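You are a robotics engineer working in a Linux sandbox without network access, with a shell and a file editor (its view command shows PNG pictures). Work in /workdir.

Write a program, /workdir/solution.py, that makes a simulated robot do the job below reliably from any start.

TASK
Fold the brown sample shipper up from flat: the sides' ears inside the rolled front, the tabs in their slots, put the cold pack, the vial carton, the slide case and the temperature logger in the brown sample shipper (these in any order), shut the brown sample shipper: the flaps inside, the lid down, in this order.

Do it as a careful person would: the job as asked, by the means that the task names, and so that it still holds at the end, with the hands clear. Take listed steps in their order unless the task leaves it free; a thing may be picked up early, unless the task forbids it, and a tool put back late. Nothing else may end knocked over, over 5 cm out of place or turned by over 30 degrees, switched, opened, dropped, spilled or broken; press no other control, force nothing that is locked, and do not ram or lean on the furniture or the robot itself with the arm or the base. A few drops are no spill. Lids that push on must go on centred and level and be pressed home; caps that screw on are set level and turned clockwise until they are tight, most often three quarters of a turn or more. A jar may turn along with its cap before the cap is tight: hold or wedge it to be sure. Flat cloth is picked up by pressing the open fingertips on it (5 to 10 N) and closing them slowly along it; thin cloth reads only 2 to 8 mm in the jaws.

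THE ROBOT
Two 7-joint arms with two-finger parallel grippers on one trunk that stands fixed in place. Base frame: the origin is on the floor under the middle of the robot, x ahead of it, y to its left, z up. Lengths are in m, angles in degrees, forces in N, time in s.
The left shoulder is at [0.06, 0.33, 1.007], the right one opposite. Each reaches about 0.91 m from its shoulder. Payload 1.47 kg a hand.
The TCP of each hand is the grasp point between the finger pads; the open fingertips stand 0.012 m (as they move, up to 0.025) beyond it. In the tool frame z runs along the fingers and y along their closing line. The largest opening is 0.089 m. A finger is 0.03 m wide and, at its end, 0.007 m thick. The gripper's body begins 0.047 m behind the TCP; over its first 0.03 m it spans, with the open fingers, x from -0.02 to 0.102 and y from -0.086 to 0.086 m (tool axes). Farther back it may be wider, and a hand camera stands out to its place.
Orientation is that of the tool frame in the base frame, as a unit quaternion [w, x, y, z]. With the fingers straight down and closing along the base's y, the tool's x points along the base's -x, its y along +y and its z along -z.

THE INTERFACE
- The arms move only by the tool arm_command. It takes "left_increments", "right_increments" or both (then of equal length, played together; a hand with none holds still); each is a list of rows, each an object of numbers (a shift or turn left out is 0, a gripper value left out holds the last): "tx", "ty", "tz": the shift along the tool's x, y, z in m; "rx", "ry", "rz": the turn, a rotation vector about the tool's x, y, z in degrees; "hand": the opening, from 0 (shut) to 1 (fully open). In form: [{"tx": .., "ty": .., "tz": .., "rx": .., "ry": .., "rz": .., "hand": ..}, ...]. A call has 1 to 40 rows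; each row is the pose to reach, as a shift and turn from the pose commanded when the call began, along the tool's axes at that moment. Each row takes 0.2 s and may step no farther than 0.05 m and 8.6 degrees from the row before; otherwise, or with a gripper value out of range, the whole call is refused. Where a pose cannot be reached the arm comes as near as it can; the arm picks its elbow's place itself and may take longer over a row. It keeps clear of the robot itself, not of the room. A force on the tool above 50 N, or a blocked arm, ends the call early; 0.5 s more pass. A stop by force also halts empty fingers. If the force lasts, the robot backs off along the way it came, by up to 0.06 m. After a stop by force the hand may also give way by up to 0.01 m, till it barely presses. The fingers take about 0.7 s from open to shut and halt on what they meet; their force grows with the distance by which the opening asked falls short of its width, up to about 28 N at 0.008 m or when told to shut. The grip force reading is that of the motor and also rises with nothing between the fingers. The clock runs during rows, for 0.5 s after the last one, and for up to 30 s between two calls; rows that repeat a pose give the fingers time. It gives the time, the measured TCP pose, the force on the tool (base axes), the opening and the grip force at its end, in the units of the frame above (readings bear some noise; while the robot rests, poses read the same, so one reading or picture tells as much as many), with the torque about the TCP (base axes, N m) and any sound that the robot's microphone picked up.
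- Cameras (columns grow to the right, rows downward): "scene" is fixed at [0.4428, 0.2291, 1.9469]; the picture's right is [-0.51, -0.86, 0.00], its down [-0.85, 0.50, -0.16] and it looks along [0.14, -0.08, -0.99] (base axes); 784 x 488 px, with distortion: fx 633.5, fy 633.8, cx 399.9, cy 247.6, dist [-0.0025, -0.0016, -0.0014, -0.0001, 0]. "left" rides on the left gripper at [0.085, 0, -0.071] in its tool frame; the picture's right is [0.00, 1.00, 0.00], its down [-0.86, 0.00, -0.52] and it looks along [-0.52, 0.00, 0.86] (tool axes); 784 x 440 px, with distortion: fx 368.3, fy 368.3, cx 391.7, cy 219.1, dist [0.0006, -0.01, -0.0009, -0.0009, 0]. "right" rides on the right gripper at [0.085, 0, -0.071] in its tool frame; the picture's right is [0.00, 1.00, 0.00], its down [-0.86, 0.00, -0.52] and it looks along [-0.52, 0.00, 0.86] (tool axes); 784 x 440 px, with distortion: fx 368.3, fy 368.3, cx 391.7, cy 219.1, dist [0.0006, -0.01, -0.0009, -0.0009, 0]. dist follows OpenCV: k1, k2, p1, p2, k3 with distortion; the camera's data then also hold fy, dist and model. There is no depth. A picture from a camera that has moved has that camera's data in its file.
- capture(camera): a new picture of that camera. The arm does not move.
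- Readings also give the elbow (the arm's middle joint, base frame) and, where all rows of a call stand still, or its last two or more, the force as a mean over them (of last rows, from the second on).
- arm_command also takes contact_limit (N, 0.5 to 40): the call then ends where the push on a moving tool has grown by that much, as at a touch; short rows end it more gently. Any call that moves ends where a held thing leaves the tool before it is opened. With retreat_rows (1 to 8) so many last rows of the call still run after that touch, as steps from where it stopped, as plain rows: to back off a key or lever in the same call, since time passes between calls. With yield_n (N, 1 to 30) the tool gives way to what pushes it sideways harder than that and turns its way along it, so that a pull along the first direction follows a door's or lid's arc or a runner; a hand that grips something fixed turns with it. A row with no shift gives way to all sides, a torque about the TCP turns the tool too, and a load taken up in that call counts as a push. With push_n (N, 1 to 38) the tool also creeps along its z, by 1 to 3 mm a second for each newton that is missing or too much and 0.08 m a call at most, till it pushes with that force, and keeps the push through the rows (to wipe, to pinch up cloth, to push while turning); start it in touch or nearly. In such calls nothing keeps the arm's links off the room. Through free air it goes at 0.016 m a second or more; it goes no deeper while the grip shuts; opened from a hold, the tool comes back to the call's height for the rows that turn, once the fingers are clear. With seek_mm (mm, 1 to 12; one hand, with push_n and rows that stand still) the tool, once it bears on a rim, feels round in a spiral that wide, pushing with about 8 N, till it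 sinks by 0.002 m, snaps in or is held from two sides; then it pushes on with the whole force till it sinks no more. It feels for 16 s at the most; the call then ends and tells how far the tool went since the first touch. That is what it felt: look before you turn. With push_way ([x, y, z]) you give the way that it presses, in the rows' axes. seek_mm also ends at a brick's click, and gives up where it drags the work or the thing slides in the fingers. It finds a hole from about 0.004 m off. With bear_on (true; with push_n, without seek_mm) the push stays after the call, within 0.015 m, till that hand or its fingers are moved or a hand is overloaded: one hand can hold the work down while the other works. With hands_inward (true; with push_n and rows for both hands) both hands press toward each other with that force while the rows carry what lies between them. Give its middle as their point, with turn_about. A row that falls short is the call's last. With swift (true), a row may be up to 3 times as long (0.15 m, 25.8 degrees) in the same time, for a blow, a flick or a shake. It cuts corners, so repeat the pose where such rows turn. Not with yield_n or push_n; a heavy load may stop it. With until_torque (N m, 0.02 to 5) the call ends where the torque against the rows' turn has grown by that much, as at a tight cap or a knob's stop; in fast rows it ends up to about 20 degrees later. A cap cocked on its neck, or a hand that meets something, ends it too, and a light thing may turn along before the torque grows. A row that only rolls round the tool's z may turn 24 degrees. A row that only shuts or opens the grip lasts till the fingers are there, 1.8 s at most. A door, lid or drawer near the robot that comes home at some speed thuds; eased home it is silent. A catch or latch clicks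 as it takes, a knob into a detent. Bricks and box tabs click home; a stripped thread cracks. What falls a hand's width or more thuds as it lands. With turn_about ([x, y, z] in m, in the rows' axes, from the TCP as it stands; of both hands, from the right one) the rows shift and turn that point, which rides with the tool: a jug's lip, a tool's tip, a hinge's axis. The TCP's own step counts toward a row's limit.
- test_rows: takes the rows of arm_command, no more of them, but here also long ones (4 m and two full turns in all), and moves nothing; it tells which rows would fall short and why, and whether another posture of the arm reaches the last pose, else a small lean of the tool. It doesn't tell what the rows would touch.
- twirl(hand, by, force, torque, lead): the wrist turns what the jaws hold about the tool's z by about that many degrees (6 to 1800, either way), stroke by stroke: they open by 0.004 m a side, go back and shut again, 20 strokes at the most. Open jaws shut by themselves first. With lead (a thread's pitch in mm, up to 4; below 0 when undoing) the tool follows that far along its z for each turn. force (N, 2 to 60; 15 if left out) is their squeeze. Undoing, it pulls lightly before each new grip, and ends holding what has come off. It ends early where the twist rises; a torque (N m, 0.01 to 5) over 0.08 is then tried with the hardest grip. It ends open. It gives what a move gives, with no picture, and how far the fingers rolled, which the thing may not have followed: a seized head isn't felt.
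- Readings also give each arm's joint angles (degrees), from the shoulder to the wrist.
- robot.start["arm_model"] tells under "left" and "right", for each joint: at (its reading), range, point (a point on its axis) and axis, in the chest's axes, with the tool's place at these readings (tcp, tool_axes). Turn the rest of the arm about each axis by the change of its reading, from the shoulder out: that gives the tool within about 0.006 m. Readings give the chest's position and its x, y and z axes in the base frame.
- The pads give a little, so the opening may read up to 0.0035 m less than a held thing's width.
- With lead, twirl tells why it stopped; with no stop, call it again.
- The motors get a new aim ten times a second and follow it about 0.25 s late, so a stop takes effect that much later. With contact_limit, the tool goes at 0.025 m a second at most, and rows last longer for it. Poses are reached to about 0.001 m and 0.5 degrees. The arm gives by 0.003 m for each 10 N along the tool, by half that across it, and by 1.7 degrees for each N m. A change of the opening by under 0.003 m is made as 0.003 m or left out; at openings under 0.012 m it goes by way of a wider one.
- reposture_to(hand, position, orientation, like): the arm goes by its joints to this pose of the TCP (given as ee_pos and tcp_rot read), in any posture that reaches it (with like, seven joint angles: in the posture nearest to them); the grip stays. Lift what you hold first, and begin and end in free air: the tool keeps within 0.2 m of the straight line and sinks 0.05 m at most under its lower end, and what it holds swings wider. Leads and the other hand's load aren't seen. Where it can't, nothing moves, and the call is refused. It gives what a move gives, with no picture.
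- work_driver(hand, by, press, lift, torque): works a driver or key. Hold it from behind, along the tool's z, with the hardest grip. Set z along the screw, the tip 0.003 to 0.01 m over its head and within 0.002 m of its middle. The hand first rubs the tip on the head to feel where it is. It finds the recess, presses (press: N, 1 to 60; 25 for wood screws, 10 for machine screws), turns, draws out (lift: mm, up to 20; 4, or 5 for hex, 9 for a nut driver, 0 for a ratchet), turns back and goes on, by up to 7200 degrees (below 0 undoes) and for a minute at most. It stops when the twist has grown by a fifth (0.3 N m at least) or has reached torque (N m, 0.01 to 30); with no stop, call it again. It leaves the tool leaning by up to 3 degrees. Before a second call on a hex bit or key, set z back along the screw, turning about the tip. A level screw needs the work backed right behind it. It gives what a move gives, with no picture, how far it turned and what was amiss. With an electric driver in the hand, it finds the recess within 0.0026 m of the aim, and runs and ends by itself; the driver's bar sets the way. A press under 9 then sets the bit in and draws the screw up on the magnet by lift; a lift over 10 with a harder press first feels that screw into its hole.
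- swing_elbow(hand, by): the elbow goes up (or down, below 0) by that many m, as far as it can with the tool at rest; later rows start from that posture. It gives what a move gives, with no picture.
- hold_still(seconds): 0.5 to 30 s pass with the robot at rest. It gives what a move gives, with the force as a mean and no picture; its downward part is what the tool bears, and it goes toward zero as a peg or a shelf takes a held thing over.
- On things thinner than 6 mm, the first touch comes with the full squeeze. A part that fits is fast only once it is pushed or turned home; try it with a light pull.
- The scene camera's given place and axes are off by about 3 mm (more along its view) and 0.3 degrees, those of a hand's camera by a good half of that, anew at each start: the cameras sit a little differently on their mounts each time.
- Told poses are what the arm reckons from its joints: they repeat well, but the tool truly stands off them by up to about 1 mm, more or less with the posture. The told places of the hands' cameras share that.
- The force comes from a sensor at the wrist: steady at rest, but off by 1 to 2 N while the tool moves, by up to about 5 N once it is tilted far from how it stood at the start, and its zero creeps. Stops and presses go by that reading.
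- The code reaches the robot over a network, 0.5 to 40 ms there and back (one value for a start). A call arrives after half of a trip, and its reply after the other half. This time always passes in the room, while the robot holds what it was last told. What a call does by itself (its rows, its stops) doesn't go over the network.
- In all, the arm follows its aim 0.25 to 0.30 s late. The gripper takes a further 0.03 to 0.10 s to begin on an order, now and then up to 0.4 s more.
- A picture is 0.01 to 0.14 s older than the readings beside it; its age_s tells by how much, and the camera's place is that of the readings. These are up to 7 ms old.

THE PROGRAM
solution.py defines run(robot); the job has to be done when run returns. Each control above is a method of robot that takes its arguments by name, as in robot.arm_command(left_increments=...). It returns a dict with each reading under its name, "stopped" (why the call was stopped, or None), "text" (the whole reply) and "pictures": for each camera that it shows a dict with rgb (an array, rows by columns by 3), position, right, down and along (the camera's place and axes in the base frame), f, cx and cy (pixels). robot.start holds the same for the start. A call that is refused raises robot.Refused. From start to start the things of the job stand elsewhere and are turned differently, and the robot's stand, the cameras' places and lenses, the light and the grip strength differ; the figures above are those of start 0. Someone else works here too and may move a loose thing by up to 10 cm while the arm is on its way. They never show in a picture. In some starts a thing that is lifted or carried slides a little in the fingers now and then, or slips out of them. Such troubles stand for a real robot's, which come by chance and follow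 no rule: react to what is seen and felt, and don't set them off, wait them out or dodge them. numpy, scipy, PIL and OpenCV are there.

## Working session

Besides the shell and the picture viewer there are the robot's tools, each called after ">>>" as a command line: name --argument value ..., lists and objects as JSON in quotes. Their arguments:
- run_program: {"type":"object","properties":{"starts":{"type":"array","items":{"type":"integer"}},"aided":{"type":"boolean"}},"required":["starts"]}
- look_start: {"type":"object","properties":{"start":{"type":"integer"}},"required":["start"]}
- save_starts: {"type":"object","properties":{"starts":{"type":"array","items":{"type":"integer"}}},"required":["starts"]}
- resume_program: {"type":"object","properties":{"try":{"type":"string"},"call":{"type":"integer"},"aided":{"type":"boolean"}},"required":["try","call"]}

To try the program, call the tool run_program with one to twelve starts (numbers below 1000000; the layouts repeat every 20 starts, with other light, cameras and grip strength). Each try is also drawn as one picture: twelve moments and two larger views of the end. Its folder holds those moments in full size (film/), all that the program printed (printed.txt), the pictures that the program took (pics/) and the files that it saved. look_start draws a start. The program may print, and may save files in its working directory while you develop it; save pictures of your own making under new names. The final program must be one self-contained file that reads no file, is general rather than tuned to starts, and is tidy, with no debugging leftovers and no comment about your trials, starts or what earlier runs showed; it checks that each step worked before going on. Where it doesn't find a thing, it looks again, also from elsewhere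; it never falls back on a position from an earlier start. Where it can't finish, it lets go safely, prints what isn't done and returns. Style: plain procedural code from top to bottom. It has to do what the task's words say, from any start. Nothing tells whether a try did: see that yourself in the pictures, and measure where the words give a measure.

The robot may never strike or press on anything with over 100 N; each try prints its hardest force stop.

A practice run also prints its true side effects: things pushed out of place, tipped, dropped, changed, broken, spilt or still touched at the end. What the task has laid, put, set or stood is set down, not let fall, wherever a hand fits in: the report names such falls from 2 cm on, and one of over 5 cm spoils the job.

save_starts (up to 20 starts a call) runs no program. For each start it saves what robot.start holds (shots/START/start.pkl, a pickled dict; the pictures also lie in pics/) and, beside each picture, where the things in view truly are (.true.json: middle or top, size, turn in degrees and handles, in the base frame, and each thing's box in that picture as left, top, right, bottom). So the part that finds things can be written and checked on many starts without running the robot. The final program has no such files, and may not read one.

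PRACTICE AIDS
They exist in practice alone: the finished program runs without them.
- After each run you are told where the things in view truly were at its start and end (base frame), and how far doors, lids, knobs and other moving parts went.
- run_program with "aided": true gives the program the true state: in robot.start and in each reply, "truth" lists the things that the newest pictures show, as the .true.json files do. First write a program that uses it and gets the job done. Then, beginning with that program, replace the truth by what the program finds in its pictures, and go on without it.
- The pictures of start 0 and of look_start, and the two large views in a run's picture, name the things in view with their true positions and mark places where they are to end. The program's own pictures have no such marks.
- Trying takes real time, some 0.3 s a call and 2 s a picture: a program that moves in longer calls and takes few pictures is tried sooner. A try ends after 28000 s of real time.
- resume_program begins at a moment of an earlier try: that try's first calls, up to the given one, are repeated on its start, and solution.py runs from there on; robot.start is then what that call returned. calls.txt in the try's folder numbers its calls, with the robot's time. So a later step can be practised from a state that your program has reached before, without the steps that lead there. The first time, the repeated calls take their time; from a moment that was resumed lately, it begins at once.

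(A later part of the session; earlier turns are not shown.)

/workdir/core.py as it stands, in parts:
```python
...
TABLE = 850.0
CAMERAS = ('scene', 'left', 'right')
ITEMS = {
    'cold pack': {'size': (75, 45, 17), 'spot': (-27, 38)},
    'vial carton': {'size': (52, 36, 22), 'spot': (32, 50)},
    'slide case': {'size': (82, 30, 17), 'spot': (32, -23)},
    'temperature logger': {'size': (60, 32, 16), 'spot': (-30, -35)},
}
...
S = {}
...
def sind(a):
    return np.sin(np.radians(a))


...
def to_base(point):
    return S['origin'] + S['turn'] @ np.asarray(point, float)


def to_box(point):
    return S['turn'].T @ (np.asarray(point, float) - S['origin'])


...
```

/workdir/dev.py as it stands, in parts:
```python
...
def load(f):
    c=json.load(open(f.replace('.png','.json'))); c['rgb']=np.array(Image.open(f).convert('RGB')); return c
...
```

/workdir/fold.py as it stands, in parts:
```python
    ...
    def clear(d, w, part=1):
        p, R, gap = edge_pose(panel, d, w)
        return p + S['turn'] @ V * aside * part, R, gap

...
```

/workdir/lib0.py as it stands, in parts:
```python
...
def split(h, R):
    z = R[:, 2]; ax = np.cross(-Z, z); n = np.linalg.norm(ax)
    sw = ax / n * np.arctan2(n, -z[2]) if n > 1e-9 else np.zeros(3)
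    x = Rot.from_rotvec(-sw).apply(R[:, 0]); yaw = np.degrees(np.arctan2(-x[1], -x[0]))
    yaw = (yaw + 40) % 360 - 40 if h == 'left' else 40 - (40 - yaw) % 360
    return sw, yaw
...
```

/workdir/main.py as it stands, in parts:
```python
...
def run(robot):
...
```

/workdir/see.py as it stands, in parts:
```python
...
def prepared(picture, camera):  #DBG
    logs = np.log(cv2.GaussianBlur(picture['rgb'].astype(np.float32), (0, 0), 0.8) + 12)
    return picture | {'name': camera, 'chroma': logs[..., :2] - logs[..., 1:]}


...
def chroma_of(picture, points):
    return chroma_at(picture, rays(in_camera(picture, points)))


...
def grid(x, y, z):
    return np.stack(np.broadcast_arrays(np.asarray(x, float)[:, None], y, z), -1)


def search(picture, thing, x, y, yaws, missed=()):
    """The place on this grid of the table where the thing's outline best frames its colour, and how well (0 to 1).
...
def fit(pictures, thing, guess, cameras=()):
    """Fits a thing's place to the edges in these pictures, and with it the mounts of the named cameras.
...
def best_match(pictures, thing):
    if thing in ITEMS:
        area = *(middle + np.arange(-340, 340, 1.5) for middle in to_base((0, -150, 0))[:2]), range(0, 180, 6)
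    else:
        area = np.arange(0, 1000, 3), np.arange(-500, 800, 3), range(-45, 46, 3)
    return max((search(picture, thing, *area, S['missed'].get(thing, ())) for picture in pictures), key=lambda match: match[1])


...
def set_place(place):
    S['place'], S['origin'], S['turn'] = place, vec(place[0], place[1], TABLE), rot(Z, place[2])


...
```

```bash
cd /workdir && cat see.py
```

```text
def both_sides(*points):
    return list(points) + [(-u, v) for u, v in points]


def blank_panels():
    """Each panel of the blank: its parent, a point on its crease, the way it points when flat, and its outline."""
    panels = {
        'base': (None, (0, 0), U, both_sides((76.5, -91.5), (76.5, 91.5))),
        'front': ('base', (0, -91.5), -V, both_sides((77.5, -91.5), (77.5, -136.5))),
        'roof': ('front', (0, -136.5), -V, both_sides((73, -136.5), (73, -143.3))),
        'inner': ('roof', (0, -143.3), -V, both_sides((73, -143.3), (71, -185.5))),
        'back': ('base', (0, 91.5), V, both_sides((76, 91.5), (76, 136.5))),
        'lid': ('back', (0, 136.5), V, both_sides((71.5, 136.5), (71.5, 309.5))),
        'flap': ('lid', (0, 309.5), V, both_sides((66, 309.5), (55, 345.5))),
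    }
    for su, side in ((-1, 'near'), (1, 'far')):
        for name, parent, hinge, out, outline in (
            ('side', 'base', (76.5, 0), su * U, [(76.5, -88.3), (121, -88.3), (121, 88.3), (76.5, 88.3)]),
            ('front ear', side + ' side', (0, -88.3), -V, [(79, -88.3), (119.5, -88.3), (119.5, -127), (109, -146), (79, -146)]),
            ('back ear', side + ' side', (0, 88.3), V, [(79, 88.3), (119.5, 88.3), (119.5, 121.5), (109, 140.5), (79, 140.5)]),
            ('tab', 'inner', (0, -185.5), -V, [(24, -185.5), (59, -185.5), (59, -188), (24, -188)]),
            ('wing', 'lid', (71.5, 0), su * U, [(71.5, 140.5), (85, 146), (97.5, 161), (108.5, 182), (108.5, 288), (71.5, 302)]),
        ):
            panels[side + ' ' + name] = (parent, (su * hinge[0], hinge[1]), out, [(su * u, v) for u, v in outline])
    return panels


PANELS = blank_panels()
STRAY = 2500
LEAST_MATCH = {'shipper': 0.6} | {name: 0.25 for name in ITEMS}
BEARINGS = np.array([(cosd(a), sind(a)) for a in range(0, 360, 15)]).T
# How each thing's chroma (log red/green, log green/blue) differs from the table's.
TINT = {
    'shipper': vec(0.12, 0.14), 'cold pack': vec(-0.52, -0.5), 'vial carton': vec(0.08, 0.64),
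    'slide case': vec(-0.65, 0.23), 'temperature logger': vec(0.46, 0.44),
}


def solids(thing):
    """A thing as convex sets of corners, each marked as firm or as the room that a loose panel may take."""
    if thing in ITEMS:
        return [(np.array([(x, y, z) for x in (-0.5, 0.5) for y in (-0.5, 0.5) for z in (0, 1)]) * ITEMS[thing]['size'], True)]
    found = []
    for name, panel in PANELS.items():
        corners, firm = np.array([(u, v, w) for u, v in panel[3] for w in (0, 3)], float), True
        while name:
            angles, (name, hinge, out, _) = S['folds'].get(name, (0,)), PANELS[name]
            corners = np.vstack([(corners - (*hinge, 1.5)) @ rot(np.cross(out, W), a).T + (*hinge, 1.5) for a in angles])
            firm = firm and len(angles) == 1
        found.append((corners, firm))
    return found


def placed(points, place):
    """Points of a thing in the base frame; a place is x, y and yaw on the table."""
    return points @ rot(Z, place[2]).T + (place[0], place[1], TABLE)


def take_picture(camera):
    picture = S['robot'].capture(camera=camera)['pictures'][camera]
    return prepared(picture, camera)  #DBG
def prepared(picture, camera):  #DBG
    logs = np.log(cv2.GaussianBlur(picture['rgb'].astype(np.float32), (0, 0), 0.8) + 12)
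    return picture | {'name': camera, 'chroma': logs[..., :2] - logs[..., 1:]}


def in_camera(picture, points):
    """Points of the base frame in a camera's axes, corrected for how the camera sits on its mount."""
    mount, frame = S['mount'][picture['name']], np.column_stack([picture[key] for key in ('right', 'down', 'along')])
    return ((points - np.array(picture['position']) * 1000) @ frame + mount[:3]) @ Rotation.from_rotvec(mount[3:], degrees=True).as_matrix()


def rays(local):
    return local[..., :2] / np.maximum(local[..., 2:], 1)


def chroma_at(picture, ray):
    """The picture's chroma along a grid of rays; not a number outside the picture."""
    x, y = np.moveaxis(np.clip(ray, -2, 2), -1, 0)
    (k1, k2, p1, p2, k3), r = picture.get('dist', np.zeros(5)), x * x + y * y
    gain = 1 + r * (k1 + r * (k2 + r * k3))
    column = picture['f'] * (x * gain + 2 * p1 * x * y + p2 * (r + 2 * x * x)) + picture['cx'] - 0.5
    row = picture.get('fy', picture['f']) * (y * gain + 2 * p2 * x * y + p1 * (r + 2 * y * y)) + picture['cy'] - 0.5
    return cv2.remap(picture['chroma'], column.astype(np.float32), row.astype(np.float32), cv2.INTER_LINEAR, borderValue=(np.nan, np.nan))


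def chroma_of(picture, points):
    return chroma_at(picture, rays(in_camera(picture, points)))


def likeness(picture, chroma, thing, strict=False):
    """How far each chroma has gone from the table's toward the thing's (1), and whether it passes for the thing's."""
    least, most, wide = (0.7, 2, 0.4) if strict else (0.5, 2.5, 0.8 if thing == 'shipper' else 0.45)
    tint, change = TINT[thing], np.nan_to_num(chroma - S['table'][picture['name']], nan=0)
    along, across = change @ tint / (tint @ tint), change @ (tint[1], -tint[0]) / (tint @ tint)
    return along, (along > least) & (along < most) & (np.abs(across) < wide * along)


def coloured_like(picture, points, thing):
    """How surely (0 to 1) a picture shows a thing's colour at these points; a weak tint may be card in the shade."""
    along, alike = likeness(picture, chroma_of(picture, points), thing)
    return (alike * np.clip(3 * along - 1.3 if thing in ITEMS else 1, 0, 1)).astype(np.float32)


def grid(x, y, z):
    return np.stack(np.broadcast_arrays(np.asarray(x, float)[:, None], y, z), -1)


def search(picture, thing, x, y, yaws, missed=()):
    """The place on this grid of the table where the thing's outline best frames its colour, and how well (0 to 1).

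    Places where a closer look has missed the thing count for less."""
    trust = 0.5 ** sum(np.hypot(x[:, None] - place[0], y - place[1]) < 50 for place in missed)
    cell, height = x[1] - x[0], ITEMS[thing]['size'][2] if thing in ITEMS else 3
    top, foot = (coloured_like(picture, grid(x, y, TABLE + z), thing) for z in (height, 0))
    shape = solids(thing)
    half = int(max(np.linalg.norm(corners[:, :2], axis=1).max() for corners, _ in shape) / cell) + 8
    best = (-1, None)
    for yaw in yaws:
        mask = np.zeros((2 * half + 1,) * 2, np.uint8)
        for corners, _ in shape:
            cv2.fillConvexPoly(mask, cv2.convexHull(np.round((corners @ rot(Z, yaw).T)[:, 1::-1] / cell + half).astype(np.int32)), 1)
        within, beyond = (cv2.distanceTransform(side, cv2.DIST_L2, 3) for side in (mask, 1 - mask))
        rim, around = (within > 0) & (within < (3.5 if thing in ITEMS else 8)), (beyond > 1) & (beyond < 7)
        score = cv2.filter2D(top, -1, rim / rim.sum(), borderType=0) - cv2.filter2D(top * foot, -1, around / around.sum(), borderType=0)
        score *= trust
        i, j = np.unravel_index(score.argmax(), score.shape)
        best = max(best, (score[i, j], vec(x[i], y[j], yaw)), key=lambda entry: entry[0])
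    return best[1], best[0]


def silhouette(picture, thing, place, reach):
    """Points on the firm part of a thing's outline in a picture, their outward normals, and the hulls of its solids."""
    points, normals, hulls = [np.zeros((0, 3))], [np.zeros((0, 2))], []
    for corners, firm in solids(thing):
        local = in_camera(picture, placed(corners, place))
        hull = ConvexHull(rays(local))
        hulls.append(hull.equations)
        for ends, equation in zip(hull.simplices, hull.equations):
            n = int(np.linalg.norm(corners[ends[0]] - corners[ends[1]]) / 4)
            if firm and n > 2 and local[ends, 2].min() > 1:
                points.append(np.linspace(*corners[ends], n + 2)[1:-1])
                normals.append(np.tile(equation[:2], (n, 1)))
    points, normals = np.vstack(points), np.vstack(normals)
    local = in_camera(picture, placed(points, place))
    probes = rays(local)[:, None] + normals[:, None] * np.linspace(1, reach + 3, 4)[:, None] / local[:, None, 2:]
    free = ~covered(probes, hulls).any(1) & (local[:, 2] > 80)
    return points[free], normals[free], hulls


def covered(ray, hulls, margin=0):
    return np.any([(ray @ hull[:, :2].T + hull[:, 2] < margin).all(-1) for hull in hulls], 0)


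def find_edges(picture, thing, place, reach):
    """Outline points for which the picture shows an edge within reach, their normals and the edge's ray along them."""
    points, normals, _ = silhouette(picture, thing, place, reach)
    if not len(points):
        return picture, points, normals, np.zeros(0)
    local = in_camera(picture, placed(points, place))
    pitch = np.maximum(0.5 / picture['f'], 0.4 / local[:, 2])
    offsets = np.arange(-int(reach / 0.4) - 4, int(reach / 0.4) + 5) * pitch[:, None]
    chroma = chroma_at(picture, rays(local)[:, None] + normals[:, None] * offsets[..., None])
    along, alike = likeness(picture, chroma, thing)
    along = np.clip(along, -0.3, 1.6)
    step = sum(along[:, 4 - k:-4 - k] - np.roll(along, -k, 1)[:, 4:-4] for k in (1, 2, 3))
    step *= alike[:, :-8] & (along[:, 8:] < 0.5) & np.isfinite(chroma[:, 8:, 0]) & (np.abs(offsets[:, 4:-4]) * local[:, 2:] < reach)
    weight = np.maximum(step - 0.8 * step.max(1, keepdims=True), 0) * (np.abs(np.arange(step.shape[1]) - step.argmax(1)[:, None]) < 4)
    good = step.max(1) > 1
    edge = (rays(local) * normals).sum(1) + (weight * offsets[:, 4:-4]).sum(1) / np.maximum(weight.sum(1), 1e-9)
    return picture, points[good], normals[good], edge[good]


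def misfit(edges, place):
    """How far, in mm, the found edges lie from the outline at this place."""
    apart = []
    for picture, points, normals, edge in edges:
        local = in_camera(picture, placed(points, place))
        apart.append(((rays(local) * normals).sum(1) - edge) * local[:, 2])
    return np.concatenate(apart)


def fit(pictures, thing, guess, cameras=()):
    """Fits a thing's place to the edges in these pictures, and with it the mounts of the named cameras.

    Also gives how many edge points agree along the thing's width and along its length."""
    spread = np.concatenate([(30, 30, 10)] + [np.repeat((3, 0.3) if name == 'scene' else (1.2, 0.17), 3) for name in cameras])
    prior = np.r_[guess, np.zeros(6 * len(cameras))]

    def errors(values):
        S['mount'].update(zip(cameras, values[3:].reshape(-1, 6)))
        apart = misfit(edges, values[:3])
        return np.r_[np.sign(apart) * np.sqrt(np.log1p((apart * 8 / reach) ** 2)), (values - prior) / spread * 2]

    values = prior
    for reach in (16, 12, 8, 5):
        edges = [find_edges(picture, thing, values[:3], reach) for picture in pictures]
        values = least_squares(errors, values, x_scale=spread, max_nfev=25).x
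        S['mount'].update(zip(cameras, values[3:].reshape(-1, 6)))
    agree = np.abs(misfit(edges, values[:3])) < 1.5
    moved = [np.abs(misfit(edges, values[:3] + shift) - misfit(edges, values[:3])) > 0.6 for shift in rot(Z, values[2]).T[:2]]
    S['edges'] = edges  #DBG
    return values[:3], min((agree & sensed).sum() for sensed in moved)


def free_pose(pictures, name, near):
    """An item's middle and axes, however it lies, from how far its colour reaches to all sides in these pictures."""
    corners, span, views = solids(name)[0][0] - (0, 0, ITEMS[name]['size'][2] / 2), np.arange(-85, 85, 0.5), []
    least = 0.8 if TINT[name] @ TINT['shipper'] > 0 else 0.5
    for picture in pictures:
        local = in_camera(picture, near)
        ray = rays(local) + grid(span, span, 0)[..., :2] / local[2]
        along, alike = likeness(picture, chroma_at(picture, ray), name)
        ray = ray[cv2.morphologyEx((alike & (along > least)).astype(np.uint8), cv2.MORPH_OPEN, np.ones((6, 6))) > 0]
        if len(ray) > 800:
            views.append((picture, (ray @ BEARINGS).max(0), local[2]))
    if len(views) < 3:
        raise Trouble('the %s is not under the hand' % name)

    def errors(values):
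        """The values are the middle, the turn and the radius of the edges; parts of the item may be hidden."""
        radius, apart = values[6], []
        points = values[:3] + Rotation.from_rotvec(values[3:6], degrees=True).apply(corners - radius * np.sign(corners))
        for picture, seen, depth in views:
            local = in_camera(picture, points)
            reach = rays(local) @ BEARINGS
            apart.append(((reach + radius * np.hypot(1, reach) / local[:, 2:]).max(0) - seen) * depth)
        apart = np.concatenate(apart)
        return np.r_[np.where(apart > 0, np.sqrt(np.log1p(apart ** 2)), apart / 2), 2 * max(0, TABLE + radius - points[:, 2].min()), radius - 3]

    turns = [Rotation.from_euler('xyz', (*tilt, yaw), degrees=True) for tilt in ((0, 0), (90, 0), (0, 50), (0, -50)) for yaw in (0, 45, 90, 135)]
    rough = [least_squares(errors, np.r_[near, turn.as_rotvec(degrees=True), 3], max_nfev=15) for turn in turns]
    fine = [least_squares(errors, result.x, max_nfev=40) for result in sorted(rough, key=lambda result: result.cost)[:4]]
    best = min(fine, key=lambda result: result.cost)
    S['costs'] = [round(r.cost) for r in fine], len(views), round(best.x[6], 1)  #DBG
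    if best.cost > 30 * len(views) or best.x[2] > TABLE + 70:
        raise Trouble('what lies under the hand is not the %s' % name)
    return best.x[:3], Rotation.from_rotvec(best.x[3:6], degrees=True).as_matrix()


def stray_card(pictures, place):
    """The largest area, in square mm, that a picture shows as card near the shipper but outside its outline."""
    areas, points = [], placed(grid(np.arange(-170, 170, 2), np.arange(-230, 390, 2), 0), place)
    for picture in pictures:
        local = in_camera(picture, points)
        card = likeness(picture, chroma_at(picture, rays(local)), 'shipper', strict=True)[1] & (local[..., 2] > 80)
        card[card] = ~covered(rays(local[card]), silhouette(picture, 'shipper', place, 0)[2], 3 / local[card][:, 2:])
        areas.append(4 * int(cv2.morphologyEx(card.astype(np.uint8), cv2.MORPH_OPEN, np.ones((3, 3))).sum()))
    S['strays'] = areas  #DBG
    return max(areas)


def best_match(pictures, thing):
    if thing in ITEMS:
        area = *(middle + np.arange(-340, 340, 1.5) for middle in to_base((0, -150, 0))[:2]), range(0, 180, 6)
    else:
        area = np.arange(0, 1000, 3), np.arange(-500, 800, 3), range(-45, 46, 3)
    return max((search(picture, thing, *area, S['missed'].get(thing, ())) for picture in pictures), key=lambda match: match[1])


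def look_for(thing, pictures):
    """A thing's rough place in these pictures, or failing that in new ones from other places."""
    for hand, x, y in (('right', 480, -130), ('left', 480, 170), ('right', 380, -250), (None, 0, 0)):
        place, score = best_match(pictures, thing)
        log('search', thing, place, round(score, 2))  #DBG
        if score > LEAST_MATCH[thing]:
            return place
        if hand is None:
            S['missed'].pop(thing, None)
            raise Trouble('the %s is not to be seen' % thing)
        move({hand: (vec(x, y, 1130), rest_pose(hand)[1], OPEN)})
        pictures = [take_picture(hand)]
        park(hand)


def set_place(place):
    S['place'], S['origin'], S['turn'] = place, vec(place[0], place[1], TABLE), rot(Z, place[2])


def find_shipper():
    """Finds the flat blank, and learns from it each camera's colour cast and how it sits on its mount."""
    unwind()
    rest()
    pictures = [take_picture(camera) for camera in CAMERAS]
    for picture in pictures:
        S['table'][picture['name']] = np.nanmedian(chroma_of(picture, grid(np.arange(500, 800, 5), np.arange(-400, 600, 5), TABLE)), (0, 1))
    set_place(look_for('shipper', pictures))
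    over_lid = in_reach('left', pose((20, 90, 200), rot(V, -20) @ axes(-W, U), gap=OPEN))
    over_front = in_reach('right', (to_base((0, -190, 240)) - (60, 60, 0), rest_pose('right')[1], OPEN))
    move({'left': over_lid, 'right': over_front})
    pictures += [take_picture(hand) for hand in OTHER]
    park('left')
    move({'right': in_reach('right', pose((0, -140, 130), axes(-W, U), gap=OPEN))})
    pictures.append(take_picture('right'))
    middle = placed(grid(np.arange(-55, 56, 5), np.arange(-170, 320, 5), 3), S['place'])
    for camera in CAMERAS:
        chroma = np.vstack([chroma_of(picture, middle) for picture in pictures if picture['name'] == camera])
        card = likeness({'name': camera}, chroma, 'shipper')[1]
        if card.sum() > 100:
            S['table'][camera] = np.median(chroma[card], 0) - TINT['shipper']
    place, support = fit(pictures, 'shipper', S['place'], CAMERAS)
    if support < 100 or stray_card(pictures, place) > STRAY:
        S['mount'] = {camera: np.zeros(6) for camera in CAMERAS}
        raise Trouble('the pictures of the blank do not agree')
    set_place(place)
    S['home'] = place
    seen('found', support)  #DBG


def shipper_found(shaded=False):
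    """Measures where the shipper is now; false if a panel sticks out where it should not.

    The table in an arm's shade can pass for card, so there a well supported outline is enough."""
    pictures = S['pictures'] = [take_picture(camera) for camera in CAMERAS]
    for lost in (False, True):
        guess = best_match(pictures, 'shipper')[0] if lost else S['place']
        place, support = fit(pictures, 'shipper', guess)
        place = place if support >= 20 else guess
        if (stray_card(pictures, place) < STRAY and (support >= 20 or not lost)) or (shaded and support >= 60):
            set_place(place)
            seen('look', support)  #DBG
            return True
        log('look failed', place, support, S['strays'])  #DBG
    return False


def look(shaded=False):
    if not shipper_found(shaded):
        raise Trouble('the shipper does not look as it should')
```

```bash
cd /workdir && cat dbg.py dev.py; sed -n 126,205p runs/071_start429/calls.txt | cut -c1-40 | paste - - - -; ls runs | tr '\n' ' ' | tail -c 1500
```

```text
import json, pickle, time
np.set_printoptions(precision=1, suppress=True, linewidth=200)
SHORT = {'left side':'LS','right side':'RS','left front ear':'LFe','right front ear':'RFe','left back ear':'LBe','right back ear':'RBe','front wall':'FW','wall top':'WT','inner wall':'IW','back wall':'BW','lid':'LID','left lid wing':'LW','right lid wing':'RW','lid flap':'FL'}
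TR = {}
RESUME = None
def log(*a):
    with open('log.txt', 'a') as f: print(*a, file=f)
def note(r):
    t = r.get('truth')
    if t:
        for th in (t['things'] if isinstance(t, dict) else t): TR[th['name']] = dict(th, t=S['reading']['t'])
def heard(r, ways, options):
    known = ('stops so far', 'stopped', 'text', 't', 'pictures', 'truth', 'chest position', 'chest axes')
    extra = {k: r[k] for k in r if k not in known and not k.startswith(('left_', 'right_')) and 'joints allow' not in k}
    if extra and not all(k.startswith('stopped in row') for k in extra): log('   EXTRA', r['t'], extra)
    if r['stopped'] and ('contact_limit' not in options or 'left the' in r['stopped']): log('   STOP', r['stopped'][:90])
    note(r)
    with open('log.jsonl', 'a') as f:
        f.write(json.dumps({k: r[k] for k in r if k.startswith(('left_', 'right_')) or k == 't'} | {'aim_' + h: [S['aim'][h][0].tolist(), S['aim'][h][1].tolist()] for h in OTHER}) + '\n')
def st(*tag):
    if 'turn' not in S: return
    now = S['reading']['t']
    a = {n[21:]: t for n, t in TR.items() if 'shipper' in n and 'now' in t}
    t = TR.get('brown sample shipper')
    d = (np.round(to_box(np.array(t['centre']) * 1000)), round(t['yaw'] - S['place'][2], 1), t['tilt']) if t else ()
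    old = S.setdefault('shown', {})
    new = {k: round(a[k]['now']) for k in SHORT if k in a and (abs(a[k]['now'] - old.get(k, 0)) > 1.5 or tag == ('end',))}
    old.update(new)
    short = lambda v: '(' + ' '.join('%.0f' % x for x in v) + ')'
    log('%5.1f' % now, *tag, 'L' + short(force('left')), 'R' + short(force('right')), ' '.join('%s=%d%s' % (SHORT[k], new[k], '' if a[k]['t'] >= now - 0.01 else '?') for k in new), *(('|', short(d[0][:2]), d[1], d[2] or '') if d and (np.abs(d[0][:2]).max() > 2.5 or abs(d[1]) > 1.2 or d[2]) else ()))
def seen(tag, support):
    t = TR.get('brown sample shipper')
    log('   %s' % tag, S['place'], 'err', (S['place'] - (t['centre'][0] * 1000, t['centre'][1] * 1000, t['yaw'])) if t else '', 'n', support, [len(e[1]) for e in S['edges']], 'stray', S['strays'], 'call', S['robot'].calls)
def seen_item(name, place, score, support):
    t = TR.get(name); d = ''
    if t: d = place - (t['centre'][0] * 1000, t['centre'][1] * 1000, t['yaw']); d[2] = (d[2] + 90) % 180 - 90; d = (d, t['centre'][2], t['tilt'])
    log('   item', name, in_shipper_frame(place)[0][:2], 'err', d, round(score, 2), support, 'call', S['robot'].calls)
class Counted:
    def __init__(self, robot): self.robot, self.calls, self.start, self.Refused = robot, 0, robot.start, robot.Refused
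    def __getattr__(self, name):
        def call(**k):
            self.calls += 1
            if self.calls > 1100: log('TOO LONG'); raise SystemExit
            r = getattr(self.robot, name)(**k)
            if name == 'capture': note(r)
            return r
        return call
def mark(number, what):
    log('=====', number, what, S['reading']['t'], 'call', S['robot'].calls)
    with open('state%d.txt' % number, 'w') as f: f.write(repr(pickle.dumps({k: S[k] for k in ('folds', 'loaded', 'table', 'mount', 'place', 'home') if k in S} | {'calls': S['robot'].calls})))
def begin(robot):
    S['robot'] = Counted(robot); note(robot.start)
    if not RESUME: return 0
    S.update(pickle.loads(RESUME[1])); S['robot'].calls = S.pop('calls'); set_place(S['place']); look()
    return RESUME[0]
def surveyed(name, middle, frame):
    t = TR.get(name)
    log('   survey', name, to_box(middle), 'up', np.round(S['turn'].T @ frame[:, 2] * np.sign(frame[2, 2]), 2).tolist(), 'tilt %.0f' % np.degrees(np.arccos(abs(frame[2, 2]))), 'true tilt', t['tilt'], 'err', middle - np.array(t['centre']) * 1000, S['costs'], 'call', S['robot'].calls)
import numpy as np, cv2, json, pickle
from PIL import Image
def load(f):
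    c=json.load(open(f.replace('.png','.json'))); c['rgb']=np.array(Image.open(f).convert('RGB')); return c
def project(c,P):
    d=np.asarray(P,float)-np.array(c['position'])
    z=d@np.array(c['along']); x=d@np.array(c['right'])/z; y=d@np.array(c['down'])/z
    k1,k2,p1,p2,k3=c.get('dist',[0]*5); r2=x*x+y*y; r2=np.minimum(r2,4); g=1+k1*r2+k2*r2*r2+k3*r2**3
    u=x*g+2*p1*x*y+p2*(r2+2*x*x); v=y*g+p1*(r2+2*y*y)+2*p2*x*y
    u=np.where(z>0.01,u,1e3)
    return np.stack([c['f']*u+c['cx'],c.get('fy',c['f'])*v+c['cy']],-1)
def ortho(c,o,yaw,z,ur,vr,res):
    # rows: u (box x) downward; columns: v (box y) to the right
    u=np.arange(ur[0],ur[1],res); v=np.arange(vr[0],vr[1],res)
    U,V=np.meshgrid(u,v,indexing='ij'); a=np.radians(yaw)
    P=np.stack([o[0]+U*np.cos(a)-V*np.sin(a),o[1]+U*np.sin(a)+V*np.cos(a),np.full(U.shape,z)],-1)
    px=project(c,P).astype(np.float32)
    return cv2.remap(c['rgb'],px[...,0],px[...,1],cv2.INTER_CUBIC)
def grid(im,ur,vr,res,stepm=0.02):
    im=im.copy()
    for u in np.arange(np.ceil(ur[0]/stepm)*stepm,ur[1],stepm):
        r=int(round((u-ur[0])/res)); im[r:r+1,::4]=(0,0,255); cv2.putText(im,'%d'%round(u*1000),(2,r-2),0,0.4,(255,255,0))
    for v in np.arange(np.ceil(vr[0]/stepm)*stepm,vr[1],stepm):
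        r=int(round((v-vr[0])/res)); im[::4,r:r+1]=(0,0,255); cv2.putText(im,'%d'%round(v*1000),(r+2,12),0,0.4,(255,255,0))
    return im
def truth(i):
    T={}
    for c in ['scene','left','right']:
        for t in json.load(open(f'shots/{i}/pics/000_{c}.true.json'))['things']: T[t['name']]=t
    return T
def start(i): return pickle.load(open(f'shots/{i}/start.pkl','rb'))
126 199.4 s capture	127 199.5 s capture	128 199.5 s capture	129 201.8 s arm_command
130 204.6 s arm_command	131 208.1 s hold_still	132 209.8 s arm_command	133 211.8 s arm_command
134 214.0 s arm_command	135 216.8 s arm_command	136 220.3 s hold_still	137 222.1 s arm_command
138 223.3 s arm_command	139 224.4 s arm_command	140 225.4 s arm_command	141 226.2 s arm_command
142 227.2 s arm_command	143 228.2 s arm_command	144 228.9 s arm_command	145 229.9 s arm_command
146 230.9 s arm_command	147 231.7 s arm_command	148 232.5 s arm_command	149 233.8 s arm_command
150 235.0 s arm_command	151 236.0 s arm_command	152 236.8 s arm_command	153 237.6 s arm_command
154 238.3 s arm_command	155 239.3 s arm_command	156 240.3 s arm_command	157 241.3 s arm_command
158 242.3 s arm_command	159 243.2 s arm_command	160 244.0 s arm_command	161 245.0 s arm_command
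162 246.3 s arm_command	163 247.1 s arm_command	164 247.9 s arm_command	165 249.3 s arm_command
166 251.9 s arm_command	167 253.4 s hold_still	168 255.0 s arm_command	169 256.0 s arm_command
170 257.1 s arm_command	171 258.1 s arm_command	172 259.1 s arm_command	173 260.0 s arm_command
174 261.2 s arm_command	175 261.9 s arm_command	176 263.1 s arm_command	177 264.1 s arm_command
178 264.8 s arm_command	179 265.6 s arm_command	180 268.8 s arm_command	181 270.0 s arm_command
182 271.0 s arm_command	183 271.9 s arm_command	184 272.9 s arm_command	185 273.9 s arm_command
186 274.9 s arm_command	187 276.9 s hold_still	188 278.0 s arm_command	189 278.8 s arm_command
190 279.8 s arm_command	191 282.8 s arm_command	192 283.6 s arm_command	193 284.9 s arm_command
194 287.5 s arm_command	195 291.1 s hold_still	196 292.2 s arm_command	197 293.4 s arm_command
198 294.6 s arm_command	199 295.5 s arm_command	200 303.5 s arm_command	201 304.3 s arm_command
202 306.9 s arm_command	203 306.9 s capture	204 306.9 s capture	205 307.0 s capture
start8 045_start0 045_start11 045_start7 045_start8 046_start20 046_start22 046_start24 046_start27 046_start28 046_start31 046_start35 046_start38 048_start20 048_start22 048_start24 048_start27 048_start28 048_start31 048_start33 048_start37 049_start20 049_start21 049_start23 049_start24 049_start25 049_start26 049_start33 049_start37 050_start20 051_start20 052_start22 052_start27 052_start28 052_start29 052_start30 052_start31 052_start32 052_start34 053_start68 053_start69 053_start71 053_start75 053_start76 053_start77 053_start78 053_start79 054_start75 055_start69 056_start69 057_start100 057_start101 057_start103 057_start104 057_start105 057_start113 058_start100 058_start103 058_start104 058_start105 058_start106 058_start120 059_start202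 059_start207 059_start208 059_start211 059_start212 059_start213 059_start214 059_start218 060_start211 060_start216 060_start217 060_start220 060_start29 060_start71 064_start216 064_start309 064_start315 064_start323 064_start337 064_start346 064_start348 064_start350 064_start352 064_start357 065_start348 066_start220 067_start300 067_start301 067_start302 067_start304 067_start305 067_start307 067_start309 067_start314 067_start319 067_start357 068_start307 069_start304 070_start400 070_start403 070_start404 070_start406 070_start407 070_start408 070_start410 070_start411 070_start415 070_start416 071_start421 071_start422 071_start425 071_start429 071_start432 071_start433 071_start434 071_start437 071_start438 071_start439 
```

```bash
cd /workdir && cat > im1.py <<'E'
# where each item is in each scene picture of a run, up to the loading
import sys, glob, dev, numpy as np, cv2
exec(''.join(l for f in ['core.py','see.py'] for l in open(f) if '#DBG' not in l or 'prepared' in l))
np.set_printoptions(precision=0, suppress=True, linewidth=200)
from multiprocessing import Pool
def one(run):
    S.clear(); S.update(folds={}, table={}, missed={}, mount={c: np.zeros(6) for c in CAMERAS})
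    fs = sorted(glob.glob(run + '/pics/*_scene.png'))
    pics = [(int(f.split('/')[-1][:3]), prepared(dev.load(f), 'scene')) for f in fs[1:14]]
    p = pics[0][1]
    S['table']['scene'] = np.nanmedian(chroma_of(p, grid(np.arange(500, 800, 5), np.arange(-400, 600, 5), TABLE)), (0, 1))
    set_place(fit([p], 'shipper', best_match([p], 'shipper')[0])[0])
    out = ['%s box %s' % (run[5:], S['place'])]
    for name in ITEMS:
        last, line = None, []
        for n, p in pics:
            place, score = search(p, name, *(m + np.arange(-220, 220, 1.5) for m in to_base((0, -200, 0))[:2]), range(0, 180, 6))
            if score < 0.6 and last is not None: continue
            q = np.r_[to_box((*place[:2], TABLE))[:2], (place[2] - S['place'][2]) % 180]
            if last is None or np.linalg.norm(q[:2] - last[:2]) > 3.5 or abs(sind(q[2] - last[2])) > 0.15:
                if abs(q[1]) < 90: break
                line.append('%s#%d %s' % ('' if last is None else '(%d)' % ln, n, q)); last = q
            ln = n
        out.append('   %-8s %s' % (name[:8], '  '.join(line)))
    return '\n'.join(out)
with Pool(8) as pool:
    for t in pool.map(one, sys.argv[1:]): print(t)
E
nproc; time python3 im1.py runs/070_* runs/071_*
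```

```text
2
070_start400 box [580. 275.  -0.]
   cold pac #3 [ -47. -396.   96.]
   vial car #3 [ -17. -285.   30.]
   slide ca #3 [  46. -321.   90.]
   temperat #3 [ 146. -288.  108.]
070_start403 box [471. 195. -21.]
   cold pac #3 [   4. -285.   81.]
   vial car #3 [  98. -252.  105.]  (140)#149 [  96. -247.  105.]  (149)#224 [  98. -252.  105.]
   slide ca #3 [ 152. -229.  123.]
   temperat #3 [ 196. -160.  105.]
070_start404 box [612.  78.  18.]
   cold pac #3 [-171. -253.  102.]
   vial car #3 [ -84. -227.   60.]
   slide ca #3 [ -40. -316.   78.]
   temperat #3 [  45. -288.   90.]  (313)#331 [   4. -141.    0.]
070_start406 box [528. 109.  -7.]
   cold pac #3 [ -63. -291.   67.]
   vial car #3 [  16. -285.   85.]
   slide ca #3 [  84. -296.   97.]
   temperat #3 [ 153. -289.   79.]
070_start407 box [458. 110.  25.]
   cold pac #3 [-169. -178.  167.]
   vial car #3 [-110. -243.   77.]
   slide ca #3 [ -65. -300.   47.]
   temperat #3 [  62. -296.   23.]
070_start408 box [406.  68. -29.]
   cold pac #3 [  68. -280.   71.]
   vial car #3 [ 135. -223.  131.]
   slide ca #3 [ 201. -233.  119.]
   temperat #3 [ 193. -158.   29.]
070_start410 box [553. 221.   2.]
   cold pac #3 [ -30. -327.   82.]
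   vial car #3 [ -55. -236.   76.]
   slide ca #3 [  64. -273.  106.]
   temperat #3 [ 138. -249.   70.]
070_start411 box [365. 123.  -3.]
   cold pac #3 [  -9. -245.   99.]
   vial car #3 [  66. -215.   33.]
   slide ca #3 [ 132. -210.  105.]  (145)#221 [ 128. -270.   99.]
   temperat #3 [ 213. -219.   75.]
070_start415 box [472. 186. -14.]
   cold pac #3 [ -48. -273.   92.]
   vial car #3 [  32. -266.   74.]
   slide ca #3 [ 113. -255.  116.]
   temperat #3 [ 177. -228.  122.]
070_start416 box [473. 170. -19.]
   cold pac #3 [  65. -342.  139.]
   vial car #3 [ -16. -240.   31.]
   slide ca #3 [ 130. -212.  109.]
   temperat #3 [ 226. -184.   85.]
071_start421 box [571. 221.  -2.]
   cold pac #3 [-115. -245.   98.]
   vial car #3 [ -48. -253.   80.]
   slide ca #3 [  70. -282.   92.]
   temperat #3 [ 140. -265.   80.]
071_start422 box [426.  82.   9.]
   cold pac #3 [ -93. -273.  165.]
   vial car #3 [  -0. -274.   81.]
   slide ca #3 [  56. -284.   75.]
   temperat #3 [ 126. -205.   93.]
071_start425 box [555.  99. -19.]
   cold pac #3 [  18. -288.  103.]
   vial car #3 [ 140. -173.  121.]
   slide ca #3 [ 151. -269.  109.]
   temperat #3 [ 255. -265.   79.]
071_start429 box [521.  76.  -4.]
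   cold pac #3 [ -75. -312.  106.]
   vial car #3 [   8. -255.   94.]
   slide ca #3 [  71. -276.   82.]
   temperat #3 [ 162. -251.  112.]
071_start432 box [405.  91.  13.]
   cold pac #3 [-144. -194.   71.]
   vial car #3 [ -72. -236.   65.]
   slide ca #3 [  14. -272.   95.]
   temperat #3 [ 101. -328.   89.]
071_start433 box [384. 193. -15.]
   cold pac #3 [  17. -272.   99.]  (145)#217 [   5. -329.   99.]
   vial car #3 [ 101. -266.   99.]
   slide ca #3 [ 169. -262.  123.]
   temperat #3 [ 235. -278.  105.]
071_start434 box [476. 128. -20.]
   cold pac #3 [   8. -331.  116.]
   vial car #3 [  66. -253.  110.]
   slide ca #3 [ 144. -281.  122.]
   temperat #3 [ 219. -244.   80.]
071_start437 box [488.  69. -24.]
   cold pac #3 [ 101. -266.  120.]
   vial car #3 [ 103. -176.  114.]
   slide ca #3 [ 162. -185.  114.]
   temperat #3 [-110. -491.   24.]
071_start438 box [375. 164.  11.]
   cold pac #3 [ -98. -228.   49.]
   vial car #3 [ -24. -289.   91.]
   slide ca #3 [  53. -275.   79.]
   temperat #3 [ 128. -298.   73.]
071_start439 box [463. 192.  -0.]
   cold pac #3 [ -50. -231.  102.]
   vial car #3 [  41. -277.   90.]
   slide ca #3 [ 104. -337.   84.]
   temperat #3 [ 178. -326.  102.]
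real	2m55.242s
user	5m40.047s
sys	0m3.117s
```

```bash
cd /workdir && for s in 433 439; do echo == $s; ls runs/071_start$s/pics/*.png | sed 's/.*\///; s/.png//' | tr '\n' ' '; echo; done; cat lid.py
```

```text
== 433
000_left 000_right 000_scene 003_scene 004_left 005_right 008_left 009_right 015_right 019_scene 020_left 021_right 027_scene 028_left 029_right 071_scene 072_left 073_right 080_scene 081_left 082_right 115_scene 116_left 117_right 136_scene 137_left 138_right 145_scene 146_left 147_right 217_scene 218_left 219_right 220_scene 221_left 222_right 278_scene 279_left 280_right 283_right 292_right 298_scene 299_left 300_right 303_right 312_right 317_scene 318_left 319_right 322_right 330_right 337_scene 338_left 339_right 342_left 350_left 356_scene 357_left 358_right 359_scene 360_left 361_right 369_scene 370_left 371_right 378_scene 379_left 380_right 411_scene 412_left 413_right 418_scene 419_left 420_right 439_scene 440_left 441_right 446_scene 447_left 448_right 481_scene 482_left 483_right 490_scene 491_left 492_right 523_scene 524_left 525_right 533_scene 534_left 535_right 583_scene 584_left 585_right 
== 439
000_left 000_right 000_scene 003_scene 004_left 005_right 008_left 009_right 014_right 020_scene 021_left 022_right 030_scene 031_left 032_right 071_scene 072_left 073_right 082_scene 083_left 084_right 118_scene 119_left 120_right 141_scene 142_left 143_right 151_scene 152_left 153_right 225_scene 226_left 227_right 228_scene 229_left 230_right 286_scene 287_left 288_right 291_left 303_scene 304_left 305_right 308_left 317_left 322_scene 323_left 324_right 327_right 336_right 341_scene 342_left 343_right 346_right 354_right 361_scene 362_left 363_right 366_left 374_left 380_scene 381_left 382_right 383_scene 384_left 385_right 393_scene 394_left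 395_right 403_scene 404_left 405_right 438_scene 439_left 440_right 445_scene 446_left 447_right 481_scene 482_left 483_right 491_scene 492_left 493_right 526_scene 527_left 528_right 536_scene 537_left 538_right 586_scene 587_left 588_right 


def side_pose(side, v, high, gap, tilt=0):
    """The right fingers astride a side; tilt turns them with the shipper about its front edge."""
    R = rot(U, 30) @ axes(-W, -V)
    return pose(vec(0, -93, 0) + rot(U, tilt) @ (vec(76.5 * side, 93 + v, 28) - high * R[:, 2]), rot(U, tilt) @ R, (0, 0, tip_z(3)), gap)


def take_side(side, v):
    move({'right': [in_reach('right', side_pose(side, v, 100, 26)), side_pose(side, v, 35, 26), side_pose(side, v, 0, 26)]})
    move({'right': side_pose(side, v, 0, 0)})
    st('side', opening('right'))  #DBG
    if not 1 < opening('right') < 6:
        raise Trouble('the side is not in the fingers')


def slide_shipper(x, y):
    """Draws the shipper by its near side to this place, square to the robot."""
    if np.abs(S['place'] - (x, y, 0)).max() > 8:
        take_side(-1, 0)
        set_place(vec(x, y, 0))
        move({'right': side_pose(-1, 0, 0, 0)}, step=15, turn=2)
        move({'right': side_pose(-1, 0, 0, 26)})
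        move({'right': in_reach('right', side_pose(-1, 0, 70, 26))})
        st('slid')  #DBG


def slide_for_creases():
    """The lid's end comes to lie where the base lay, so that the hand has free room around it."""
    x, y, _ = S['home']
    nearer = np.clip(x - 540, 0, 40)
    slide_shipper(x - nearer, max(y - 245, -100) if nearer < 30 else -100)


def slide_for_shutting():
    """The far wing comes within reach of the upright right hand."""
    x = S['place'][0]
    slide_shipper(x, -100 if x < 520 else -160)


def crease_near_wing():
    hold('right', 25, 215, -V, 40, 29)
    air('left', ((-130, 260, 200), -U))
    raise_panel('near wing', (30, 60), 'left', flat_panel(-71.5, 235, -U, 37), 96, 0)
    air('left', ((-50, 330, 130), -U))
    let_go('right', 100)


def crease_far_wing():
    lifter, sv = far_lifter(248)
    hold(OTHER[lifter], -15, 260 - 15 * sv, -sv * V, 40, 29)
    air(lifter, ((110, 260 + 110 * sv, 130), -U))
    raise_panel('far wing', (30, 60), lifter, flat_panel(71.5, 260 + 12 * sv, U, 37, rot(U, -30 * sv) @ axes(-W, -U)), 96, 0)
    air(lifter, ((60, 260 + 110 * sv, 130), -U))
    let_go(OTHER[lifter], 100)


def crease_flap():
    hold('right', 0, 195, -V, 40, 29)
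    air('left', ((0, 380, 130), V))
    raise_panel('flap', (80, 115), 'left', flat_panel(0, 309.5, V, 36), 170, 5)
    let_go('right', 100)


def lid_axes(a):
    """The lid's hinge, its direction and its outer normal when it has swung by a from flat."""
    wall = min(90, max(0.6 * a, a - 11))
    return vec(0, 91.5 + 45 * cosd(wall), 1.5 + 45 * sind(wall)), vec(0, cosd(a), sind(a)), vec(0, sind(a), -cosd(a))


def lid_pose(a):
    """The shut left fingers behind the lid."""
    hinge, along, normal = lid_axes(a)
    R = rot(U, -42) @ axes(-W, -V)
    if a < 50:
        return pose(hinge + 173 * along + 1.5 * normal, R, TIP + vec(15, 0, -22), 0)
    return pose(hinge + 151 * along + normal * (1.5 + 15 * abs(R[:, 0] @ normal)), R, TIP, 0)


def straddle_pose(a, edge, depth, push=0):
    """One left finger on the lid, the other beside its near wing: edge out from the middle and depth under the lid."""
    hinge, along, normal = lid_axes(a)
    lean = np.degrees(np.arcsin((depth + 1.5) / OPEN))
    R = rot(U, np.clip(a - 180, -46, -27)) @ rot(V, -lean) @ axes(-W, -V)
    point = hinge + 136 * along + (OPEN * cosd(lean) - edge) * U + normal * (1.5 + 15 * abs(R[:, 0] @ normal) - push)
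    return pose(point, R, (0, np.sign(R[0, 1]) * OPEN / 2, tip_z(OPEN)), OPEN)


def far_wing_pose(a, edge, depth):
    """The shut right fingers beside the far wing: edge out from the middle and depth under the lid."""
    hinge, along, normal = lid_axes(a)
    R = rot(V, 3) @ axes(-W, U)
    deepest = min(R @ vec(0, y * side, z) @ normal for side in (-1, 1) for y, z in ((5, 0), (12, -7)))
    return pose(hinge + 122 * along + edge * U - normal * (depth + deepest), R, NOSE, 0)


def get_under_lid():
    """Tips the shipper so that the left fingers get under the flat lid, and lifts the lid's end."""
    take_side(1, 15)
    R = rot(U, -40) @ axes(-W, -V)
    move({'left': [pose((0, 360, 120), R, TIP, 0), pose((0, 345, 13), R, TIP, 0)]})
    move({'right': side_pose(1, 15, 0, 0, 7)}, step=6, turn=2)
    move({'left': pose((0, 295, 13), R, TIP, 0)}, step=15)
    move({'right': side_pose(1, 15, 0, 0), 'left': lid_pose(12)}, step=6, turn=2)
    move({'right': side_pose(1, 15, 0, 16)})
    move({'right': side_pose(1, -45, 0, 16)}, step=20)
    move({'right': side_pose(1, -45, 0, 0)})
    st('regrip')  #DBG
    move({'left': [lid_pose(a) for a in (20, 30, 40, 49)]}, step=20)


def get_behind_lid():
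    take_side(1, -45)
    p, R, _ = lid_pose(50)
    move({'left': [(p + S['turn'] @ by, R, 0) for by in (vec(0, 80, 70), vec(0, 60, 0))]})


def swing_lid():
    """Swings the lid over till it is half shut, and brings a finger beside each wing."""
    move({'left': [lid_pose(a) for a in (60, 70, 80, 90, 100)]}, step=20)
    move({'left': [straddle_pose(105, 110, -1.5), straddle_pose(110, 110, -1.5), straddle_pose(120, 105, 35), straddle_pose(134, 105, 35)]}, step=15)
    st('lid')  #DBG
    wait(3)
    move({'right': side_pose(1, -45, 0, 20)})
    move({'right': side_pose(1, -45, 40, 20)}, step=15)
    aside = in_reach('right', shifted('right', (65, -10, 10), 0))
    move({'right': [aside, in_reach('right', far_wing_pose(134, 118, 35), FULL_REACH), far_wing_pose(134, 105, 35)]})
    st('free')  #DBG


def tuck_wings():
    """Squeezes both wings square between the hands and lowers the lid till the sides have caught them."""
    def both(a, edge, depth, squeeze):
        return {'left': straddle_pose(a, edge - 3 - squeeze, depth), 'right': far_wing_pose(a, edge - squeeze, depth)}

    for fold, squeeze in ((46, 0), (57, 0.5), (68, 1), (79, 2), (90, 3)):
        move(both(134, 71.5 + 37 * cosd(fold) + 1.5 * sind(fold), 6 + 37 * sind(fold), squeeze), step=3)
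        st('fold', fold)  #DBG
    for squeeze in (6.5, 9, 12):
        move(both(134, 73, 43, squeeze), step=4)
        st('squeeze', squeeze)  #DBG
        zero = force('left')
        for a in (137, 140, 144, 148, 153):
            move(both(a, 73, 43, squeeze), step=8)
            st('lower', a)  #DBG
            if force('left')[2] - zero[2] > 6:
                break
        else:
            move(both(153, 88, 43, 0), step=5)
            st('off')  #DBG
            move({'right': in_reach('right', shifted('right', (25, 0, 60)))})
            return
    raise Trouble('the wings do not go inside')


def press_lid():
    """Presses the lid down till it is flush; it must get there with little force."""
    zero = force('left')
    for a, push in ((158, 0), (163, 0), (168, 0), (172, 0), (176, 0), (180, 0), (180, 3), (180, 6)):
        move({'left': straddle_pose(a, 92, 15, push)}, step=6)
        st('lid', a, push)  #DBG
        if force('left')[2] - zero[2] > (12 if a < 180 else 8 + 3 * push):
            raise Trouble('the lid does not go down')
    wait(4)
    let_go('left', 100)


def lid_state():
    """How the lid stands in new pictures."""
    for state, back, lid in (('caught', (85, 92), (55, 75, 92)), ('raised', (35, 55, 75), (5, 35)), ('flat', (0, 15), (0, 10))):
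        S['folds'] |= {'back': back, 'lid': lid}
        if shipper_found():
            return state
    raise Trouble('the lid does not look as it should')


def shut_lid():
    state = lid_state() if 'lid' in S['folds'] else 'flat'
    log('lid is', state)  #DBG
    S['folds'] |= {'back': (0, 45, 90), 'lid': (0, 45, 90)}
    if state == 'caught':
        p, R, _ = straddle_pose(150, 92, 15)
        move({'left': [(p + 70 * Z, R, OPEN), (p, R, OPEN)]})
    else:
        if state == 'flat':
            get_under_lid()
        else:
            get_behind_lid()
        swing_lid()
        tuck_wings()
    press_lid()
    S['folds'] |= {name: (90,) for name in S['folds']}
```

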